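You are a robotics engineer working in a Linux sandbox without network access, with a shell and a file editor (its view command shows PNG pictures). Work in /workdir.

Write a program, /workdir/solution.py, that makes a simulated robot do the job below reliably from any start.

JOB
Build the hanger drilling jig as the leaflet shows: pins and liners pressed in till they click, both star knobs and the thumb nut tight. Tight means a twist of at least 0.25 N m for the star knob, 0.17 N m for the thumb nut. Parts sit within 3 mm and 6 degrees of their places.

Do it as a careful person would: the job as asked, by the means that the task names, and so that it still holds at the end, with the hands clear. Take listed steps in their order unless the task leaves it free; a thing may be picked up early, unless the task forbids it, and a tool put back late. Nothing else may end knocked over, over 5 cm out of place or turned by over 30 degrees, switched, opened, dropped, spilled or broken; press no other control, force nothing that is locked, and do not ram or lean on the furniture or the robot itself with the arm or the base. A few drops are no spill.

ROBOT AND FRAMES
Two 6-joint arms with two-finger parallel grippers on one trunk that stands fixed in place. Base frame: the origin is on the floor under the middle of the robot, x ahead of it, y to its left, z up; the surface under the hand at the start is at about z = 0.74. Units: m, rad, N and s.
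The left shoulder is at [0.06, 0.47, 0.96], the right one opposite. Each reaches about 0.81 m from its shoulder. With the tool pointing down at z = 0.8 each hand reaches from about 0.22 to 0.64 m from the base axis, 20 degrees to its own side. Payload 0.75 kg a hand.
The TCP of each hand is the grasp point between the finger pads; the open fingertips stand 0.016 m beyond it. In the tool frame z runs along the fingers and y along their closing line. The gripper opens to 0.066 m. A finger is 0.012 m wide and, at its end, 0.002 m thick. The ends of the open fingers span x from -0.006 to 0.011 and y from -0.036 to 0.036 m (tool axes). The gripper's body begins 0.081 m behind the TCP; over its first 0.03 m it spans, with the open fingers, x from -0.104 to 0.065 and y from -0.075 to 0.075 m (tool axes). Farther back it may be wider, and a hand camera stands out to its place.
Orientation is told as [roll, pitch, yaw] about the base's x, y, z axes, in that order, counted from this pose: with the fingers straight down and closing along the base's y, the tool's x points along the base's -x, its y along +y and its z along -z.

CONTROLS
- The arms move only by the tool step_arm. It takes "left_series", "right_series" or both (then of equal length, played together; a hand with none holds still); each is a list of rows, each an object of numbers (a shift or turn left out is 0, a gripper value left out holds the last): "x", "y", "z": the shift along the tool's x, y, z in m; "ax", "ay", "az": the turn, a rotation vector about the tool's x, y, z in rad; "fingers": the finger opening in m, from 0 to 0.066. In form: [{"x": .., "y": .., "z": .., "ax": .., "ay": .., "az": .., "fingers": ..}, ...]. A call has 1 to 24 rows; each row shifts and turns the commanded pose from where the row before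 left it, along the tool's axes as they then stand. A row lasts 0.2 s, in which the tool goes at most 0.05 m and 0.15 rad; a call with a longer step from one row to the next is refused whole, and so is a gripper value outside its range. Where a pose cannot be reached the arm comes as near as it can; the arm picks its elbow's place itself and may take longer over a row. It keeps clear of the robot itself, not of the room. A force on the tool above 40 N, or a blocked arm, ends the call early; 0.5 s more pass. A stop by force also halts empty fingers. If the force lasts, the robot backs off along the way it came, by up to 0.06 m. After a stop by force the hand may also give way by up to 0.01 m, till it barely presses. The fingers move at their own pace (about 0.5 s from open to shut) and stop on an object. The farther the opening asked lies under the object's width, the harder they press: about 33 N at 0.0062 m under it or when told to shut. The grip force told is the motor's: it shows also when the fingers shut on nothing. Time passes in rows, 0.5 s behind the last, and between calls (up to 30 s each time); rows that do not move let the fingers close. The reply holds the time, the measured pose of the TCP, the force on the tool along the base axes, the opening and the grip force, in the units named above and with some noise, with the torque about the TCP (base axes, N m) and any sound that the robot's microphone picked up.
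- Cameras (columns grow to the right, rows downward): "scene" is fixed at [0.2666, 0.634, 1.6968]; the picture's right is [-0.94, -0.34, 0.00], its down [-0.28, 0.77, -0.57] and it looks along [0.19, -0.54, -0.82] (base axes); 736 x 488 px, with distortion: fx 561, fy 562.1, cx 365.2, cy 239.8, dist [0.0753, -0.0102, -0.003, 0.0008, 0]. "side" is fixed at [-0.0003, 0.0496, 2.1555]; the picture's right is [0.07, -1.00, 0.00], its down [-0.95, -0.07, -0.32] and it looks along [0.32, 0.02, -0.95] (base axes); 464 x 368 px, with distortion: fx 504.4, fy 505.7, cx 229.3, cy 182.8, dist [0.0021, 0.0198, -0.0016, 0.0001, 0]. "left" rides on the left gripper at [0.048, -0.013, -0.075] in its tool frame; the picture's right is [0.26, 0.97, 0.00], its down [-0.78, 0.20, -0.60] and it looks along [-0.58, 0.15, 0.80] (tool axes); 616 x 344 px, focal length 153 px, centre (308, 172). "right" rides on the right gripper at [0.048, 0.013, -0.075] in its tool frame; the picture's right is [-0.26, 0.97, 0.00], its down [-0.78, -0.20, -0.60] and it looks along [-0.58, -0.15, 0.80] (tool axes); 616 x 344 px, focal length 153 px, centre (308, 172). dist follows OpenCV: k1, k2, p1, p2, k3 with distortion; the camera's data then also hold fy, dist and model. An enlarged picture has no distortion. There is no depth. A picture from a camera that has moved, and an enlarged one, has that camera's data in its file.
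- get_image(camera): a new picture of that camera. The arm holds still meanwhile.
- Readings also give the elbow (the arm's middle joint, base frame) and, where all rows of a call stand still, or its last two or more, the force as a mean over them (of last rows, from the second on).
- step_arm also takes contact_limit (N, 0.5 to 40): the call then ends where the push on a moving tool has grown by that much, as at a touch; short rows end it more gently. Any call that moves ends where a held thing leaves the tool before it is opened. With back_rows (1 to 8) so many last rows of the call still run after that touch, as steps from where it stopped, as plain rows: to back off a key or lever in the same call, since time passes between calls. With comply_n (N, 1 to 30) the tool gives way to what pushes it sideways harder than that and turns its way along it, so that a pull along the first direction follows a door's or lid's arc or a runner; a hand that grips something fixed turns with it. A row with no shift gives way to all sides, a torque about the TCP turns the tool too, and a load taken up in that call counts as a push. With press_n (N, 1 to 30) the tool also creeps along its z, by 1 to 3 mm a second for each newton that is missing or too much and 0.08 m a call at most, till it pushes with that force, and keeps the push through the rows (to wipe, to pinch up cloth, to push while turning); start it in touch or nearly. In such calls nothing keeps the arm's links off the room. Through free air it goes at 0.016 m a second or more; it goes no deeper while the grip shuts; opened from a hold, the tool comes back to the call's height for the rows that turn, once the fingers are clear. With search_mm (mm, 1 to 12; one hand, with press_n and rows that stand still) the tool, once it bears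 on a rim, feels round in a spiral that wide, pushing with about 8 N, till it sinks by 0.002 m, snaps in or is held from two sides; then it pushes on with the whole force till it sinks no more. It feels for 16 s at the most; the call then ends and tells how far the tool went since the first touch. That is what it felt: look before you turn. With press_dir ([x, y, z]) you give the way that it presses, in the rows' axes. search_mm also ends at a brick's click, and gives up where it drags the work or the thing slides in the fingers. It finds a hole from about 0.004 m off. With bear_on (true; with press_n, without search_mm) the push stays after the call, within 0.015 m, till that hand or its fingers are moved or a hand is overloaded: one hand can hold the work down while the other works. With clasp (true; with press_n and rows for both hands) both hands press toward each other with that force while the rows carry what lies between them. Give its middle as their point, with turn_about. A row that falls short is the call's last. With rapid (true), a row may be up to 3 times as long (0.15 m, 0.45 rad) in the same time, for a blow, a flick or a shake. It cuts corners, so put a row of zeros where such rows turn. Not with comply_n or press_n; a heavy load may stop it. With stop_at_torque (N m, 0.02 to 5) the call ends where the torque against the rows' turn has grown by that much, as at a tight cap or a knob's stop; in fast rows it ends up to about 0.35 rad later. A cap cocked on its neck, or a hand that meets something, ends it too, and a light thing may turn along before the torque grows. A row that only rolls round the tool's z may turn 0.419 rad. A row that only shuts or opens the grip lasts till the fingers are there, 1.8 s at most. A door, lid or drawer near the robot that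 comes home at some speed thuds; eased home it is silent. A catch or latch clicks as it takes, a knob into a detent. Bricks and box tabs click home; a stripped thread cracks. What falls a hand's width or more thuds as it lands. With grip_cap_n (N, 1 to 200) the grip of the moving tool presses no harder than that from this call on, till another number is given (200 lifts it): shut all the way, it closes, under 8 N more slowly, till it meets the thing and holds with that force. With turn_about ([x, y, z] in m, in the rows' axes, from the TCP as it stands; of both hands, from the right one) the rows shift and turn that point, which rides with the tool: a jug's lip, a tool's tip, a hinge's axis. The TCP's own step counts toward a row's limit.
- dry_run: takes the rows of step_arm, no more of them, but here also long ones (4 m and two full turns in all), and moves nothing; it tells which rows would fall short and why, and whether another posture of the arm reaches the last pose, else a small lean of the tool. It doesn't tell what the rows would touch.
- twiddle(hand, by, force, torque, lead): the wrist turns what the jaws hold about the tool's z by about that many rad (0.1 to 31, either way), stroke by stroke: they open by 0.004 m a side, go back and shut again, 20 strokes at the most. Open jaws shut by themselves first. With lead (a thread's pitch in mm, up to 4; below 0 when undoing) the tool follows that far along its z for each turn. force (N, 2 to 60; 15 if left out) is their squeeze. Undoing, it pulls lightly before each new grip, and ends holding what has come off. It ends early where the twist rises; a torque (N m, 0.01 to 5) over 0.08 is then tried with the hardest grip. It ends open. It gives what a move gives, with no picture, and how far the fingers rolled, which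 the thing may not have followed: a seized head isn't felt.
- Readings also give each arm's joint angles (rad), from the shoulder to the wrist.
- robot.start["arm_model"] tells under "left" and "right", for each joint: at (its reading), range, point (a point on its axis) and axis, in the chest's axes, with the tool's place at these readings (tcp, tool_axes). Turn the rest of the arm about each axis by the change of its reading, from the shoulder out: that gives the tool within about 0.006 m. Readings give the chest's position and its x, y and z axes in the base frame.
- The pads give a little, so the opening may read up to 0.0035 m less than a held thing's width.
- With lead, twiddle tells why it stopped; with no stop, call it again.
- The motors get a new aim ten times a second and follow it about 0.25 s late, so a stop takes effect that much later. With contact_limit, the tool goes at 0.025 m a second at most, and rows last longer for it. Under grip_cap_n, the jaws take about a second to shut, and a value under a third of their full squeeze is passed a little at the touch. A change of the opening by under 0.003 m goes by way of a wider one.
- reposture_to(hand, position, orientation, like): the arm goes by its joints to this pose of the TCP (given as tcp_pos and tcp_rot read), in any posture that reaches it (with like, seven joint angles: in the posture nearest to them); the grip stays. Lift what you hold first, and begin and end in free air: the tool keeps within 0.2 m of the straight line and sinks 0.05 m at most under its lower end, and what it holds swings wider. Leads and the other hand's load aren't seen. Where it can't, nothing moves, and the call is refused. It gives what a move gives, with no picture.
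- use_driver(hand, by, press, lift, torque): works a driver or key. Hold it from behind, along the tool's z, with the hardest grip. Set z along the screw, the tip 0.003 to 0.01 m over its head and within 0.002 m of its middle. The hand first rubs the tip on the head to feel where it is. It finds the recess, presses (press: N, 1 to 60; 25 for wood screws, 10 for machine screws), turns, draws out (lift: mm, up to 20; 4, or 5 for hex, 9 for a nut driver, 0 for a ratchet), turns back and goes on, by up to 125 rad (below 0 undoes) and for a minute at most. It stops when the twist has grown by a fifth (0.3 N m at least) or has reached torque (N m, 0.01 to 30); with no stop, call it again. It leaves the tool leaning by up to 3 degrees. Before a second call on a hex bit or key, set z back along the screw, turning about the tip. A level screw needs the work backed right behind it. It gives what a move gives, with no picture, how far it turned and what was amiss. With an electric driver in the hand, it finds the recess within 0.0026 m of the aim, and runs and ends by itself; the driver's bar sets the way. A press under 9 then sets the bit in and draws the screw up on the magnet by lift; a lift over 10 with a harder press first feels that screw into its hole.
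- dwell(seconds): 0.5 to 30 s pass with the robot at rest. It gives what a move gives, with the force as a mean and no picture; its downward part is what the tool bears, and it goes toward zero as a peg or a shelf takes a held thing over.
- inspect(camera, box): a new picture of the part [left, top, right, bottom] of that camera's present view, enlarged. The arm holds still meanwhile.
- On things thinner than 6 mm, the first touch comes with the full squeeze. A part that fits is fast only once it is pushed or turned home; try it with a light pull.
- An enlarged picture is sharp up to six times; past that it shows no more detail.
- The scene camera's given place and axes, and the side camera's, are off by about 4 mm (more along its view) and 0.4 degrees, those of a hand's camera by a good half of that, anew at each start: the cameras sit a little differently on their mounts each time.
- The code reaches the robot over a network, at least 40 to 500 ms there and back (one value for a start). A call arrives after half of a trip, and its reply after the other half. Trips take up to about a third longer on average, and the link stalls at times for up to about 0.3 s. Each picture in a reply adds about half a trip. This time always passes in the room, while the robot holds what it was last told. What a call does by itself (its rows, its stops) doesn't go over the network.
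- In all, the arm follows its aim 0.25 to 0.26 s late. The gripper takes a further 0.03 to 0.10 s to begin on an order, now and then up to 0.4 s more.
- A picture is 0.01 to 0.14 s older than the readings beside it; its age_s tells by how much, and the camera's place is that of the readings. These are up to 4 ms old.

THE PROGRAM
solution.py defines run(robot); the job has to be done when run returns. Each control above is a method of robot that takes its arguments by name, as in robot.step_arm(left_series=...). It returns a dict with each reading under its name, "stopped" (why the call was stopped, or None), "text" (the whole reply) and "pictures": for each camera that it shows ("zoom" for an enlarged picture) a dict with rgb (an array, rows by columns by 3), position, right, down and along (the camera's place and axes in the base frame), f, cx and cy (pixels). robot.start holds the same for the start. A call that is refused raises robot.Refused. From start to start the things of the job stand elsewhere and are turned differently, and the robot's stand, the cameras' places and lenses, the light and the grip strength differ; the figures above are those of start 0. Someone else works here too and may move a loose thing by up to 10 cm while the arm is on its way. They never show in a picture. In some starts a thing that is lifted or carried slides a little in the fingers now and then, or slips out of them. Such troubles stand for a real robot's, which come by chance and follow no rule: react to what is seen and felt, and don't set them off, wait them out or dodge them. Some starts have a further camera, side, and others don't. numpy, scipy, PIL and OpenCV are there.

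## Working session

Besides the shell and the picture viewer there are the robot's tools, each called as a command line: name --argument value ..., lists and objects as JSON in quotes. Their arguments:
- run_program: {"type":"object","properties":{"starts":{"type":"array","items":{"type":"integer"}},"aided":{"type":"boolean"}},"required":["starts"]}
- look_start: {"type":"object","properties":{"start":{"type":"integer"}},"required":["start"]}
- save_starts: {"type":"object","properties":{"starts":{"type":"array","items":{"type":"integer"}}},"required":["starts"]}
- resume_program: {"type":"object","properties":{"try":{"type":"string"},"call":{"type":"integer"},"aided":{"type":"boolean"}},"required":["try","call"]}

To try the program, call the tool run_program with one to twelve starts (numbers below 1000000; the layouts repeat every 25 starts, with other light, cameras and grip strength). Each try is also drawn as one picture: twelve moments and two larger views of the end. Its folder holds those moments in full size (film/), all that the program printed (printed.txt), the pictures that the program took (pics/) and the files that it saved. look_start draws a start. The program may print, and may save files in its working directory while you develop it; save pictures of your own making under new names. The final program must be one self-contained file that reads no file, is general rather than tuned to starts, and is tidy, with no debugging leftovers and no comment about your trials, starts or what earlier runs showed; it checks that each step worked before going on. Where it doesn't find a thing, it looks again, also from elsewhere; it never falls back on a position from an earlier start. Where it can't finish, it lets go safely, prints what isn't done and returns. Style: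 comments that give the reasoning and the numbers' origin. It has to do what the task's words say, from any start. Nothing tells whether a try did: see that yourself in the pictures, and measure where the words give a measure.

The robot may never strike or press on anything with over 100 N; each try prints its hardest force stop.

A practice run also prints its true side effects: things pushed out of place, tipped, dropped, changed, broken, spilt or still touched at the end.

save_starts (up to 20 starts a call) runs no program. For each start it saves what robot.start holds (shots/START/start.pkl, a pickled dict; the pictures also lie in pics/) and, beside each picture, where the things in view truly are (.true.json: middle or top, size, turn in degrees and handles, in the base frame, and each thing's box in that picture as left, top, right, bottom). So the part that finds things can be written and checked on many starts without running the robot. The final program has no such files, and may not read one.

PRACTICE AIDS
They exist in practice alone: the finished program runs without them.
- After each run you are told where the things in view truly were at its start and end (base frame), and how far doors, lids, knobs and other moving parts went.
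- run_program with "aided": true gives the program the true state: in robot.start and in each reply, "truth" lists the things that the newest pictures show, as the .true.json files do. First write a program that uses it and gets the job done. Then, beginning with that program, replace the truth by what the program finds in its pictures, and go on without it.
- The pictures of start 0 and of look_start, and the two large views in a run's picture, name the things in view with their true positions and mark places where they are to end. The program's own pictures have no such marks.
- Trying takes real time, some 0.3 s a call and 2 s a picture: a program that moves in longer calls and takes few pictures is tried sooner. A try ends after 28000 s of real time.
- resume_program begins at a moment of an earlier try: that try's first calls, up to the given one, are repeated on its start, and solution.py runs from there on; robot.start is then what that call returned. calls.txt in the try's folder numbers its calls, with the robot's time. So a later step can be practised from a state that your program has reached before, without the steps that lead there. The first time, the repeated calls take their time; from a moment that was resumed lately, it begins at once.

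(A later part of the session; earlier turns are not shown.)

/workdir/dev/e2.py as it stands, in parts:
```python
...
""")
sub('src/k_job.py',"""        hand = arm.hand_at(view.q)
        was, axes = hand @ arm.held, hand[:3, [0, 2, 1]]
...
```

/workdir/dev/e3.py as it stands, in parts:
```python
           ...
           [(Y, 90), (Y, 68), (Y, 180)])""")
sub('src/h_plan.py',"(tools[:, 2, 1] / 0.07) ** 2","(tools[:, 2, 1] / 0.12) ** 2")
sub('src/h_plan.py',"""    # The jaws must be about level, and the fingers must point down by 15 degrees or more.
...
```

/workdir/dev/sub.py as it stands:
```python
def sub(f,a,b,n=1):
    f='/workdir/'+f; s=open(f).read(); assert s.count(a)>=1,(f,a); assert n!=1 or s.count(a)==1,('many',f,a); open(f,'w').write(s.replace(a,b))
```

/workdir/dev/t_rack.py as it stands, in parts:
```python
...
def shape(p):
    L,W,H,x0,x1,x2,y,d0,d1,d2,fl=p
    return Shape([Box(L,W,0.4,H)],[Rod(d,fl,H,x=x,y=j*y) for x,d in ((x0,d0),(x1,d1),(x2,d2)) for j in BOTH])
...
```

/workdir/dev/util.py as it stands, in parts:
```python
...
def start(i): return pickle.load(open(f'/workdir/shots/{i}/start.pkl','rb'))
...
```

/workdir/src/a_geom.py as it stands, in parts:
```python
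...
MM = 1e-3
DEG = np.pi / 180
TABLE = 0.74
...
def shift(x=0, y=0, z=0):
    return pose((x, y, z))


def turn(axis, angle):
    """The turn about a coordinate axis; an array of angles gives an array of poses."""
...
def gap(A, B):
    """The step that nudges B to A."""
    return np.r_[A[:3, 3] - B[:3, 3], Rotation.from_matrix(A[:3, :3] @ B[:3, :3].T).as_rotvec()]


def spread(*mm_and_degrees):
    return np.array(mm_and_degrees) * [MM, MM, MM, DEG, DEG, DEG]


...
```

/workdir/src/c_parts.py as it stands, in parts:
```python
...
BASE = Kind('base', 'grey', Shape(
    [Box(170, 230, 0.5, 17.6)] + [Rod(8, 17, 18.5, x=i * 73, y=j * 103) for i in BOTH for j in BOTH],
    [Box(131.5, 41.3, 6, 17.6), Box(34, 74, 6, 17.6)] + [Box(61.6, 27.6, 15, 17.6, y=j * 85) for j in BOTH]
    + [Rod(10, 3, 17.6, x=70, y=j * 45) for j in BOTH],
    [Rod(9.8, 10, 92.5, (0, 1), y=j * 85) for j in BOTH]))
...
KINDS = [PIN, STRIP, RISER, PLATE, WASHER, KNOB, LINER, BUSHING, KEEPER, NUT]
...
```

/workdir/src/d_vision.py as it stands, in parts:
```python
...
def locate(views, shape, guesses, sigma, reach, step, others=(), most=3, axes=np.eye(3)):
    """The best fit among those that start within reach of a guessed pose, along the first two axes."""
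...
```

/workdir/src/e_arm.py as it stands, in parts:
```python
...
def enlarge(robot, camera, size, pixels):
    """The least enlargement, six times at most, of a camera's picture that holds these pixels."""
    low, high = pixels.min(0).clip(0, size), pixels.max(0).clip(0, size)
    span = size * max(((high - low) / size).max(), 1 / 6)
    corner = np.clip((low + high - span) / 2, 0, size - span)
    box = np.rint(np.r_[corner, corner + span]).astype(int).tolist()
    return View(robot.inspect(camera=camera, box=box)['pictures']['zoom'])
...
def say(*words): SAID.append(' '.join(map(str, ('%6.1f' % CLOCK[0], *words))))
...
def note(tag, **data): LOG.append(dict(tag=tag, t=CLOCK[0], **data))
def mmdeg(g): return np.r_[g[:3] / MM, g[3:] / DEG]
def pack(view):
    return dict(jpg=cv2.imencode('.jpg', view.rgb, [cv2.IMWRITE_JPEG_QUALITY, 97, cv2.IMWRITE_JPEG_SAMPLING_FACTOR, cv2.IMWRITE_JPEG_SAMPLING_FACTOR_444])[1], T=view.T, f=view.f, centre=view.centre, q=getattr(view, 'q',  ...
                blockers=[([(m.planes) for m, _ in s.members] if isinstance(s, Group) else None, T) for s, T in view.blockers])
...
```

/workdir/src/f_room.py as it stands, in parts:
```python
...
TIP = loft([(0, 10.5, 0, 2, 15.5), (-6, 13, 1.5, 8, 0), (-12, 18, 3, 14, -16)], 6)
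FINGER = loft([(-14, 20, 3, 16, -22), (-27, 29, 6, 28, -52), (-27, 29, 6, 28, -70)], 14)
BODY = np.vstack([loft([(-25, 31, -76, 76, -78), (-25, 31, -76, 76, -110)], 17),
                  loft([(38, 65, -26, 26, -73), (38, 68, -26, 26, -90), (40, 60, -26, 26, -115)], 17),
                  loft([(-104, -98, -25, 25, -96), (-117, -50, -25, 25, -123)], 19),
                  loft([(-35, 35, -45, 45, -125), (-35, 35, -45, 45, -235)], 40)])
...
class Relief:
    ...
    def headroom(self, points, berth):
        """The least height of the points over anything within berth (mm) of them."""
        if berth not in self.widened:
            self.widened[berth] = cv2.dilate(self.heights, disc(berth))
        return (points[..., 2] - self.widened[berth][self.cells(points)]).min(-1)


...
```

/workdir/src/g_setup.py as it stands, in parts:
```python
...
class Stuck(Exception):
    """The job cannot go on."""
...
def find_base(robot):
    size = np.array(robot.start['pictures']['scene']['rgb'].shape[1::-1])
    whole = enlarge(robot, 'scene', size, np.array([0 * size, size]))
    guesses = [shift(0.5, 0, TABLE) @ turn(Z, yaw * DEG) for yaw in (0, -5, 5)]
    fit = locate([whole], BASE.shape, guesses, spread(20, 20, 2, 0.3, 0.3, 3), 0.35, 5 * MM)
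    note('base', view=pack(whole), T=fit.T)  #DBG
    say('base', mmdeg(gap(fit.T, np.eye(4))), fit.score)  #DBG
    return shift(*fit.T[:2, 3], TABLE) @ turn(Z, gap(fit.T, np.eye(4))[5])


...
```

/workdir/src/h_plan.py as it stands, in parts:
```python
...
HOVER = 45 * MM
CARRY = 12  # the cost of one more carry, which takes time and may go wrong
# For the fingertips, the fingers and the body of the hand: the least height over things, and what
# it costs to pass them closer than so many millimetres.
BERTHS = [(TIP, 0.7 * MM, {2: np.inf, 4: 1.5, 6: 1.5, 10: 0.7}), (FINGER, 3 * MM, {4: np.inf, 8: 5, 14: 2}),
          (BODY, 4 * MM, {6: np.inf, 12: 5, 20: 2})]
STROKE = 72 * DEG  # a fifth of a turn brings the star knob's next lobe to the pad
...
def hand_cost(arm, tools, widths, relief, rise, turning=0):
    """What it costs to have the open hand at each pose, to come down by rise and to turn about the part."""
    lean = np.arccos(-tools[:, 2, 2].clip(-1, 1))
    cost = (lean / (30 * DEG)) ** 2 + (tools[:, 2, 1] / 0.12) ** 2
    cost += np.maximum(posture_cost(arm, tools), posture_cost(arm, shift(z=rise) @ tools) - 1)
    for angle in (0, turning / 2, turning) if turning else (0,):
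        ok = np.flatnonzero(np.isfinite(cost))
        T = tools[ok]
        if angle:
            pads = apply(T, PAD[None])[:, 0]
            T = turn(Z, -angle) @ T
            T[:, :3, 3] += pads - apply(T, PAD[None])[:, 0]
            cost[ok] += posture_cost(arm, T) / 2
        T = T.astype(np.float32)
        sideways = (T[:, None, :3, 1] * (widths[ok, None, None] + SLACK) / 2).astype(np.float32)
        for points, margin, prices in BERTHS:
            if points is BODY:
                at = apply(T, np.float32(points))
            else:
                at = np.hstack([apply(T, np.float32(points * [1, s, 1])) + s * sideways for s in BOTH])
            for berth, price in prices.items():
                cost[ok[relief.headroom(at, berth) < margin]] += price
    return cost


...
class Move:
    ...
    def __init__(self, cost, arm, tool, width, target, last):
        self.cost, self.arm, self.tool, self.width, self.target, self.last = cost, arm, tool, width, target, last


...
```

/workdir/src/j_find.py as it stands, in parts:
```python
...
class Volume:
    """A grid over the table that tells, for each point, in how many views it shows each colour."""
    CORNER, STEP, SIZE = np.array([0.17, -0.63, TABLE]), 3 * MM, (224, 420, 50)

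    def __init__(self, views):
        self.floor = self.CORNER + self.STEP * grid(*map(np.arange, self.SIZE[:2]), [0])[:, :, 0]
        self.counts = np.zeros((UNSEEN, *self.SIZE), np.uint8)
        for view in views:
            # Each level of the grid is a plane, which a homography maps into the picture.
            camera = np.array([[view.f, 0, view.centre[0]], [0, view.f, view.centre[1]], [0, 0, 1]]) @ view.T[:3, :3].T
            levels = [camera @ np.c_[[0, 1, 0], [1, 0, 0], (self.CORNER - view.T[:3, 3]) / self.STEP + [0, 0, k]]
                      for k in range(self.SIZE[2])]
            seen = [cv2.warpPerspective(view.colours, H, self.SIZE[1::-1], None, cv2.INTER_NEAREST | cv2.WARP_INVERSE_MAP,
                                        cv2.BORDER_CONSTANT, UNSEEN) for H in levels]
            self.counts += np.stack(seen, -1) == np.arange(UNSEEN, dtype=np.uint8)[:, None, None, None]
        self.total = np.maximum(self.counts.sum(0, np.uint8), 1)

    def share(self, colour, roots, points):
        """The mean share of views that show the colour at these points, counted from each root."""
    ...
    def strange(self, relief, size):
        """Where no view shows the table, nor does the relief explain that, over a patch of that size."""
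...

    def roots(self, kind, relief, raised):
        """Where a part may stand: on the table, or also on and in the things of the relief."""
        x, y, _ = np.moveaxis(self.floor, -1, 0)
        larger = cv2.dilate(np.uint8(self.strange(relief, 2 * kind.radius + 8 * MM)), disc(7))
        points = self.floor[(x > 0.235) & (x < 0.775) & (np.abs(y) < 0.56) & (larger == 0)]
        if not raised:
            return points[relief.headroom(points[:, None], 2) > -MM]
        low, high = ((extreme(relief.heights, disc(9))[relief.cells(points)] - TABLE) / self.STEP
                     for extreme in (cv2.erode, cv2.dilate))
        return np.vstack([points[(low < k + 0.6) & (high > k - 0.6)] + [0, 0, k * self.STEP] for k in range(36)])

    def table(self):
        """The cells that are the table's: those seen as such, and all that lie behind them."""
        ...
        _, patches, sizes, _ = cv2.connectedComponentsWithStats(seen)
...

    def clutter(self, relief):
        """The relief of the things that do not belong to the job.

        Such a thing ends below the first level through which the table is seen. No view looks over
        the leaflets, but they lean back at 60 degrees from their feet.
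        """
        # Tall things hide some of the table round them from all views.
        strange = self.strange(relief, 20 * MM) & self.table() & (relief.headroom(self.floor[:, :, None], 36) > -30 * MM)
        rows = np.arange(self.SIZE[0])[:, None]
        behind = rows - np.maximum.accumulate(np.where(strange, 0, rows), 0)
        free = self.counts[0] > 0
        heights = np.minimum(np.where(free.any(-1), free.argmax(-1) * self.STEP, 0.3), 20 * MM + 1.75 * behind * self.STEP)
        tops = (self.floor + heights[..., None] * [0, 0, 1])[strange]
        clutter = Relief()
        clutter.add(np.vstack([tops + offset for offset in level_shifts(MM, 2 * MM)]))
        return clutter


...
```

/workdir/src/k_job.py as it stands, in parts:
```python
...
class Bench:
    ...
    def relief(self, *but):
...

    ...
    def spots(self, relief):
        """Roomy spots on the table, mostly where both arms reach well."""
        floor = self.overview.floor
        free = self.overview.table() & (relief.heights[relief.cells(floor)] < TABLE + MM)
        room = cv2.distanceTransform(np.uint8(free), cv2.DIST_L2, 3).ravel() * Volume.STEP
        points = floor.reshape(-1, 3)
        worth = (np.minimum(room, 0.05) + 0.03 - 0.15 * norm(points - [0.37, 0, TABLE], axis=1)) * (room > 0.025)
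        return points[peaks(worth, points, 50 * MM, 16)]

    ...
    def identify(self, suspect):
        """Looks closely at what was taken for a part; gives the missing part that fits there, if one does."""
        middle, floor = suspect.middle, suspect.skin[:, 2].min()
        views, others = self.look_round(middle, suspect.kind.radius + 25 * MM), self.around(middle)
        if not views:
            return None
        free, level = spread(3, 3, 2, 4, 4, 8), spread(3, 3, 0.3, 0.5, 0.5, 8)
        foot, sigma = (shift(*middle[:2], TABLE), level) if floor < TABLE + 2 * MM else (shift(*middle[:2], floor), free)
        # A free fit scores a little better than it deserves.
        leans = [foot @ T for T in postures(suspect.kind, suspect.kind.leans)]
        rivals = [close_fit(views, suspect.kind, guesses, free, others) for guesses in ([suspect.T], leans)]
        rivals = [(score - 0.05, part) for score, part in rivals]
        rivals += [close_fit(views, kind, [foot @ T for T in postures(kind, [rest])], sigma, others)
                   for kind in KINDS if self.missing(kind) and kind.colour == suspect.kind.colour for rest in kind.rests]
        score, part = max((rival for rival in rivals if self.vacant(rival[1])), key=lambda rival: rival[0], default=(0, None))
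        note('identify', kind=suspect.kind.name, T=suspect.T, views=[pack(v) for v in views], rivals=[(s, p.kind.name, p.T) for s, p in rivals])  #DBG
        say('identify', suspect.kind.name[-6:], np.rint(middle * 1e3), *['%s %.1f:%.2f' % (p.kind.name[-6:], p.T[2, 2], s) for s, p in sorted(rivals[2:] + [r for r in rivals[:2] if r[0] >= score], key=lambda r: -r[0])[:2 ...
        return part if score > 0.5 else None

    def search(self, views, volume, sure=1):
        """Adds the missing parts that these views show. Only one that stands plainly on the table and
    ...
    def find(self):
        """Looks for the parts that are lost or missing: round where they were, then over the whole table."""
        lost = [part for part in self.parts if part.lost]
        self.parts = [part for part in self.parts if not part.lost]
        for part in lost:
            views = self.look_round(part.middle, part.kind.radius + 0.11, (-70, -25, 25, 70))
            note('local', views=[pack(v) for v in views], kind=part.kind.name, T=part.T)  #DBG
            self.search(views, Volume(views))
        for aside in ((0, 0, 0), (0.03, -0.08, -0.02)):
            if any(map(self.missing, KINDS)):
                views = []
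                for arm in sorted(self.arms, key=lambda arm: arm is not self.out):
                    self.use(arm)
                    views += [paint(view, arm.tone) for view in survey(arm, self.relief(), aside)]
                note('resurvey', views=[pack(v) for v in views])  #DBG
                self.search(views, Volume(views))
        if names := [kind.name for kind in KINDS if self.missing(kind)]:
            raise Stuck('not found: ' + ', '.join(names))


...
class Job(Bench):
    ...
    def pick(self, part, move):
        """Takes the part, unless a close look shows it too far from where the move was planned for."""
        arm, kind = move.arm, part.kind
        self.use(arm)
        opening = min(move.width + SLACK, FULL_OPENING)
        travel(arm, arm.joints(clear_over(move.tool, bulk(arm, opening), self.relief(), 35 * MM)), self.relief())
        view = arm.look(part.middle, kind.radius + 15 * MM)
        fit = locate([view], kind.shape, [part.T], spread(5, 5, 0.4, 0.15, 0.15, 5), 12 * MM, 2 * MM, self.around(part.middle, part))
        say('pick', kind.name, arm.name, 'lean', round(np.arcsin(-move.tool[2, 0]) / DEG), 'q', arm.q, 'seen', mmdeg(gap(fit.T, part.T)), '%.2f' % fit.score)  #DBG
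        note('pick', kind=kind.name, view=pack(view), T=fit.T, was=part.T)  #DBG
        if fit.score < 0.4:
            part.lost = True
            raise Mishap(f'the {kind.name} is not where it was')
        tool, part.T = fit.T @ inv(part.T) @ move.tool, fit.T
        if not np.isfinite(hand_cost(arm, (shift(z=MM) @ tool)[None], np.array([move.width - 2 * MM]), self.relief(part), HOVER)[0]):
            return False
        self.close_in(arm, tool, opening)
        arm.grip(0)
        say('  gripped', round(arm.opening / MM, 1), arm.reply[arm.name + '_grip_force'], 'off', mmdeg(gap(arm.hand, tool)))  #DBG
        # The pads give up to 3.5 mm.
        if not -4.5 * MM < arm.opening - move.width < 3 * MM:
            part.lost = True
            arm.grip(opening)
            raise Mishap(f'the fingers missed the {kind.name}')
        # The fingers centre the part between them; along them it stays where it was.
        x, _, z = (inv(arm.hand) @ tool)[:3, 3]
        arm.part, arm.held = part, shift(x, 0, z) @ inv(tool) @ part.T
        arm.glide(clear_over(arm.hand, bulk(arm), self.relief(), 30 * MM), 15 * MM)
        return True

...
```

```bash
cd /workdir/runs; for s in 201 202 206 207 209 210; do grep -h " room\| set \| turned \[\| pulled" 035_start$s/say.txt | sed 's/F \[.*//' | awk '{$1="";printf "%s;",$0} /pulled/{print ""}' ; done | cut -c1-170;  awk '/MOVE star knob/{n++} n==1' 035_start202/say.txt | cut -c1-150 | sed -n '8,60p' | grep -v " back "
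```

```text
 room [-144. 144.]; set [-0.9 0.4 10.4 -0.1 0.1 -0. ]; turned [ 1.9 2.2 9. 0.3 0.5 -143.8]; pulled [ 1.6 2.2 9.1 0. 0.5 -143.9];
 room [-90. 54.]; set [-0.2 0.1 9.3 -0. 0. 0.1]; turned [ 0.2 1.7 8.9 0.5 0.4 -89.9]; pulled [ -0.1 2. 9.2 0.7 1.1 -90.4];
 room [-126. 144.]; set [-0.2 -0.7 9.4 -0.3 -0. -0. ]; turned [ -1.9 -0.4 9.2 -0.4 0.2 -125.9]; pulled [ -2.1 -0.3 9.6 -0.3 0.2 -125.9];
 room [-90. 0.]; set [ 1.9 -0. 9.2 0.2 -0.3 -0.3]; turned [ -0.8 -0.3 8.6 -0.3 0.8 -90. ]; pulled [ -1.2 -0.2 8.6 -0.5 1. -90. ];
 room [-90. 54.]; set [ 0.4 -0.6 5.5 0.1 -0.3 -0. ]; turned [ -0.2 -1.6 5.4 0.4 -0.3 -90.3]; pulled [ -0.2 -1.6 5.9 0.8 0.1 -90.4];
 room [-72. 36.]; set [-0.6 0. 9.8 -0.2 -0.2 -0.2]; turned [ -1.3 0.4 9.4 0.4 0.1 -72.1]; pulled [ -1.5 0.7 9.8 1.1 0.3 -72.5];
 room [-144. 144.]; set [-0. -0.3 10.3 0. -0.1 -0.1]; turned [ 0.9 -0.3 9.5 0.1 0.3 -144.2]; pulled [ 0.7 -0.3 9.7 -0.3 0.3 -144.3];
 room [-90. 18.]; set [ 1.1 1.3 4.6 0.2 -0.1 0. ]; turned [ 2.3 -0.9 4.5 0.5 1. -90.4]; pulled [ 1.8 -1.1 4.7 0.2 1.4 -90.5];
 room [-108. 18.]; set [ 0.1 0.5 9.9 0.2 -0. 0. ]; turned [ -0.9 -0.3 9.3 -0.4 0.5 -108.6]; pulled [ -1.4 -0.5 9.7 -0.7 0.7 -108.7];
 room [-144. 36.]; set [ 0.2 0.3 9.4 -0.1 -0.2 0.1]; turned [ -0.9 -0.4 9. 1. 0.8 -144.5]; pulled [ -1.1 -0.1 9.4 1.2 1.4 -144.7];
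 room [-90. 0.]; set [ 1. -0.9 8.8 0.1 -0. -0.1]; turned [ 0.5 0.1 8.8 0.1 0.8 -90.3]; pulled [ 0.3 0.1 8.6 -0.2 1.1 -90.6];
 room [-90. 18.]; set [ 0.7 1. 4.5 0. -0.2 0.2]; turned [ -0.1 -0.3 4.2 0.4 0. -90. ]; pulled [ -0.6 -0.1 4.6 0.7 0.2 -90.2];
 room [-108. 144.]; set [ 0.6 0.7 9.2 -0.1 0.1 0. ]; turned [ 2.2 -1.3 8.8 0.3 -0.4 -108.1]; pulled [ 2.1 -1.3 8.9 0.4 -0.4 -108.2];
 room [-90. 0.]; set [-0.8 0.7 10.2 0.1 0.2 0. ]; turned [ -0.3 -0.9 10.4 -0.2 1. -90.7]; pulled [ -0.9 -1. 10.7 -0.4 1.1 -90.9];
 room [-90. 18.]; set [ 0.2 0.1 4.5 -0.1 -0.1 -0.1]; turned [ 1.9 -0.9 4.4 0.4 -0.7 -89.9]; pulled [ 1.6 -0.9 4.7 0.5 -0.6 -90. ];
 761.1     set [-0.2 -0.7  9.4 -0.3 -0.  -0. ] F [ 7.9 -6.4 10.5] M [2.9 5.9 0.7] w 37.7
 765.5     turned [  -1.9   -0.4    9.2   -0.4    0.2 -125.9] F [-3.8  1.9 -0.1] M [0.4 0.  1.3] w 37.7
 766.9     pulled [  -2.1   -0.3    9.6   -0.3    0.2 -125.9] F [ -6.4   4.9 -14.5] M [-1.9 -3.7 -0.1] w 37.7
 773.8     fore [-0.8  1.  -1.9  0.4  0.3 -0. ] F [12.8 -9.6 -0.2] M [1.3 0.3 1.4] w 38.4 turned 215 rise 9.5
 780.8     fore [-1.6  0.5 -1.8  0.3  0.4 -0. ] F [ 14.2 -10.5  -0.1] M [3.6 1.  1.2] w 39.4 turned 216 rise 8.6
 788.2     fore [-2.4  0.2 -1.5  0.5  0.4 -0. ] F [ 8.7 -8.2 -0.3] M [2.4 1.4 1.9] w 39.6 turned 215 rise 7.7
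 795.4     fore [-2.2  0.2 -1.6  0.4  0.4 -0. ] F [ 13.7 -11.1   0.8] M [3.6 2.4 1.6] w 39.8 turned 216 rise 6.8
 802.3     fore [-1.8  0.2 -1.1  0.3  0.4 -0. ] F [10.7 -9.2 -0.2] M [ 1.8 -1.3  1.3] w 40.1 turned 215 rise 5.9
 809.1     fore [-2.4 -0.3 -1.7  0.4  0.6 -0. ] F [ 11.9 -10.3   0.3] M [0.9 1.4 1.6] w 40.1 turned 215 rise 5.0
 816.0     fore [-2.  -0.4 -1.8  0.4  0.3 -0. ] F [ 8.  -7.8  0.5] M [ 0.9 -0.5  1.1] w 39.8 turned 216 rise 4.1
 822.9     fore [-1.8 -1.  -1.9  0.4  0.3 -0. ] F [ 14.4 -12.1  -0.2] M [4.2 2.2 1.4] w 39.6 turned 216 rise 3.2
 834.6     fore [-2.6 -1.3 -0.5  0.3  0.6 -0. ] F [ 4.8 -5.   0.8] M [-0.2  0.4  1.9] w 38.4 turned 144 rise 2.3
 844.5    >> stopped in row 18 (left hand): the torque grew by the amount asked; the commanded pose is now the measured one []
 844.5     fore [-2.  -2.3 -0.7 -0.   0.1 -0. ] F [-0.3  1.  -0.1] M [ 2.5  2.2 -3.8] w 37.4 turned 117 rise 1.7
 846.8     twist [-2.1 -2.2 -0.7  0.   0.1  0.5] M [-1.9 -3.1  5.2] w 37.4
 848.0     twist [-2.  -1.9 -0.7 -0.1  0.3  0.7] M [ 2.3 -0.6  5.9] w 37.4
 848.0    truth [0.519, 0.156, 0.838] -122.0 0
 852.0   holder [-0.2 -0.1 -0.   0.   0.1 -0.1] 0.83 171
 852.0   CHECK [-0.2  0.2  0.7  0.3 -0.4  4.2] 0.71 200
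 852.0    truth [0.519, 0.156, 0.838] -122.0 0
```

```bash
cd /workdir/dev; cat > e4.py <<'E'
from sub import sub
sub('src/h_plan.py',"""# it costs to pass them closer than so many millimetres.
BERTHS = [(TIP, 0.7 * MM, {2: np.inf, 4: 1.5, 6: 1.5, 10: 0.7}), (FINGER, 3 * MM, {4: np.inf, 8: 5, 14: 2}),
          (BODY, 4 * MM, {6: np.inf, 12: 5, 20: 2})]""","""# it costs to pass them closer than so many millimetres. The dearest is a last resort: it may graze.
BERTHS = [(TIP, 0.7 * MM, {0: np.inf, 2: 25, 4: 1.5, 6: 1.5, 10: 0.7}),
          (FINGER, 3 * MM, {0: np.inf, 4: 25, 8: 5, 14: 2}),
          (BODY, 4 * MM, {2: np.inf, 6: 25, 12: 5, 20: 2})]""")
sub('src/h_plan.py',"""    for angle in (0, turning / 2, turning) if turning else (0,):
        ok = np.flatnonzero(np.isfinite(cost))
        T = tools[ok]
""","""    for first, angle in itertools.product(range(0, len(cost), 600), (0, turning / 2, turning) if turning else (0,)):
        ok = first + np.flatnonzero(np.isfinite(cost[first:first + 600]))  # in batches, to save memory
        T = tools[ok]
""")
sub('src/k_job.py',"""        tool, part.T = fit.T @ inv(part.T) @ move.tool, fit.T
        if not np.isfinite(hand_cost(arm, (shift(z=MM) @ tool)[None], np.array([move.width - 2 * MM]), self.relief(part), HOVER)[0]):
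            return False
""","""        tool, part.T = fit.T @ inv(part.T) @ move.tool, fit.T
        planned, now = hand_cost(arm, np.array([move.tool, shift(z=1.5 * MM) @ tool]), move.width - np.array([0, 2 * MM]),
                                 self.relief(part), HOVER)
        if now > planned + CARRY:
            return False
""")
sub('src/j_find.py','''    """A grid over the table that tells, for each point, in how many views it shows each colour."""''','''    """A grid over the table that tells, for each point, in how many views it shows each colour.

    ground: the cells in which a part may be; all of the table if it is left out.
    """''')
sub('src/j_find.py',"    def __init__(self, views):\n","    def __init__(self, views, ground=None):\n")
sub('src/j_find.py',"""        self.total = np.maximum(self.counts.sum(0, np.uint8), 1)
""","""        self.total = np.maximum(self.counts.sum(0, np.uint8), 1)
        self.ground = self.table() if ground is None else ground
""")
sub('src/j_find.py',"points = self.floor[(x > 0.235) & (x < 0.775) & (np.abs(y) < 0.56) & (larger == 0)]","points = self.floor[self.ground & (x < 0.775) & (np.abs(y) < 0.56) & (larger == 0)]")
sub('src/j_find.py',"self.strange(relief, 20 * MM) & self.table() &","self.strange(relief, 20 * MM) & self.ground &")
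sub('src/k_job.py',"free = self.overview.table() & (","free = self.overview.ground & (")
sub('src/k_job.py',"""        lost = [part for part in self.parts if part.lost]
        self.parts = [part for part in self.parts if not part.lost]
""","""        ground = self.overview.ground
        if not any(map(self.missing, KINDS)):
            # All parts have been seen apart from the clutter, so there is none to be found in it.
            ground = ground & (self.clutter.headroom(self.overview.floor[:, :, None], 0) > -MM)
        lost = [part for part in self.parts if part.lost]
        self.parts = [part for part in self.parts if not part.lost]
""")
sub('src/k_job.py',"self.search(views, Volume(views))","self.search(views, Volume(views, ground))",2)
sub('src/k_job.py',"rivals = [(score - 0.05, part) for score, part in rivals]","rivals = [(score - 0.08, part) for score, part in rivals]")
sub('src/g_setup.py',"""    size = np.array(robot.start['pictures']['scene']['rgb'].shape[1::-1])
    whole = enlarge(robot, 'scene', size, np.array([0 * size, size]))
    guesses = [shift(0.5, 0, TABLE) @ turn(Z, yaw * DEG) for yaw in (0, -5, 5)]
    fit = locate([whole], BASE.shape, guesses, spread(20, 20, 2, 0.3, 0.3, 3), 0.35, 5 * MM)
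    note('base', view=pack(whole), T=fit.T)  #DBG
    say('base', mmdeg(gap(fit.T, np.eye(4))), fit.score)  #DBG
    return shift(*fit.T[:2, 3], TABLE) @ turn(Z, gap(fit.T, np.eye(4))[5])
""","""    \"\"\"Looks for the base square to the robot first, then turned any way, then with the other fixed camera.\"\"\"
    for camera, most in (('scene', 5), ('scene', 90), ('side', 90)):
        if camera in robot.start['pictures']:
            size = np.array(robot.start['pictures'][camera]['rgb'].shape[1::-1])
            whole = enlarge(robot, camera, size, np.array([0 * size, size]))
            guesses = [shift(0.5, 0, TABLE) @ turn(Z, yaw * DEG) for yaw in range(-most, most + 1, 5)]
            fit = locate([whole], BASE.shape, guesses, spread(20, 20, 2, 0.3, 0.3, 3), 0.35, 5 * MM)
            note('base', view=pack(whole), T=fit.T)  #DBG
            say('base', mmdeg(gap(fit.T, np.eye(4))), fit.score)  #DBG
            if fit.score > 0.5:
                return shift(*fit.T[:2, 3], TABLE) @ turn(Z, gap(fit.T, np.eye(4))[5])
    raise Stuck('the base was not found')
""")
E
python3 e4.py; grep -h " base \[" ../runs/03[2-6]*/say.txt ../runs/03[2-4]*/printed.txt | awk '{printf "%.2f ",$NF}'; echo; (OMP_NUM_THREADS=1 python3 off.py 0 1 2 3 4 5 6 7 8 9 > o1.txt 2>&1 &  OMP_NUM_THREADS=1 python3 off.py 10 11 12 13 14 15 16 17 18 19 > o2.txt 2>&1; wait); cat o1.txt o2.txt | cut -c1-220
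```

```text
0.83 0.77 0.82 0.66 0.83 0.79 0.78 0.82 0.77 0.73 0.82 0.78 0.77 0.80 0.50 0.82 0.78 0.78 0.82 0.63 0.78 0.76 0.82 0.84 0.80 0.85 0.80 0.76 0.49 0.84 0.79 0.83 
Still running in the background as job /tmp/bash_jobs.1000/9e8f36645a00 (pid 19887).
```

```bash
cd /workdir; ls /tmp/bash_jobs.1000/9e8f36645a00; cat /tmp/bash_jobs.1000/9e8f36645a00/rc; cat dev/o1.txt dev/o2.txt; wc -l src/*; free -m; nproc
```

```text
pid
stderr
stdout
waiter
0 16 2 44 ['liner', 'liner', 'b nut', 'p pin', 'shing']
1 16 2 30 ['b nut', 'liner', 'p pin', 'liner', 'p pin']
2 16 2 20 ['liner', 'liner', 'b nut']
3 16 2 47 ['liner', 'b nut', 'liner', 'p pin', 'shing', 'p pin']
4 16 2 23 ['liner', 'b nut', 'liner', 'p pin']
5 16 2 35 ['b nut', 'liner', 'liner', 'p pin']
6 16 2 58 ['liner', 'b nut', 'liner', 'shing', 'p pin', 'p pin']
7 16 2 34 ['b nut', 'liner', 'liner']
8 16 2 40 ['liner', 'liner', 'b nut', 'p pin', 'p pin']
9 16 2 36 ['liner', 'liner', 'b nut', 'p pin', 'p pin']
10 16 2 25 ['liner', 'liner', 'b nut', 'p pin', 'shing']
11 16 2 238 ['plate', 'liner', 'asher', 'FALSE b nut[ 650. -236.  748.]', 'r bar', 'shing', 'b nut', 'FALSE p pin[ 359. -534.  748.]', 'p pin', 'p pin', ' knob']
12 15 2 216 ['liner', 'b nut', 'liner', 'FALSE p pin[ 678. -481.  757.]', 'FALSE p pin[ 721. -480.  746.]', 'FALSE p pin[708. 182. 759.]', 'FALSE p pin[ 577. -155.  760.]', 'FALSE p pin[710. 164. 758.]', 'FALSE p pin[ 673. -469.  746.]', 'FALSE p pin[697.  72. 755.]', 'FALSE p pin[438. -43. 762.]', 'FALSE p pin[ 741. -491.  749.]', 'FALSE p pin[438. -27. 765.]', 'FALSE p pin[721. 208. 749.]', 'FALSE p pin[726. 215. 756.]', 'FALSE p pin[ 673. -480.  746.]', 'FALSE p pin[ 584. -156.  748.]']
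13 16 2 41 ['b nut', 'liner', 'liner', 'p pin', 'p pin']
14 16 2 29 ['liner', 'liner', 'b nut']
15 16 2 34 ['liner', 'b nut', 'p pin', 'p pin', 'liner']
    80 src/a_geom.py
   142 src/b_shapes.py
   131 src/c_parts.py
   174 src/d_vision.py
   308 src/e_arm.py
    92 src/f_room.py
   106 src/g_setup.py
   128 src/h_plan.py
   207 src/i_fit.py
   170 src/j_find.py
   554 src/k_job.py
  2092 total
               total        used        free      shared  buff/cache   available
Mem:            3984        1729        2194          13         289        2255
Swap:              0           0           0
2cat: /tmp/bash_jobs.1000/9e8f36645a00/rc: No such file or directory
```

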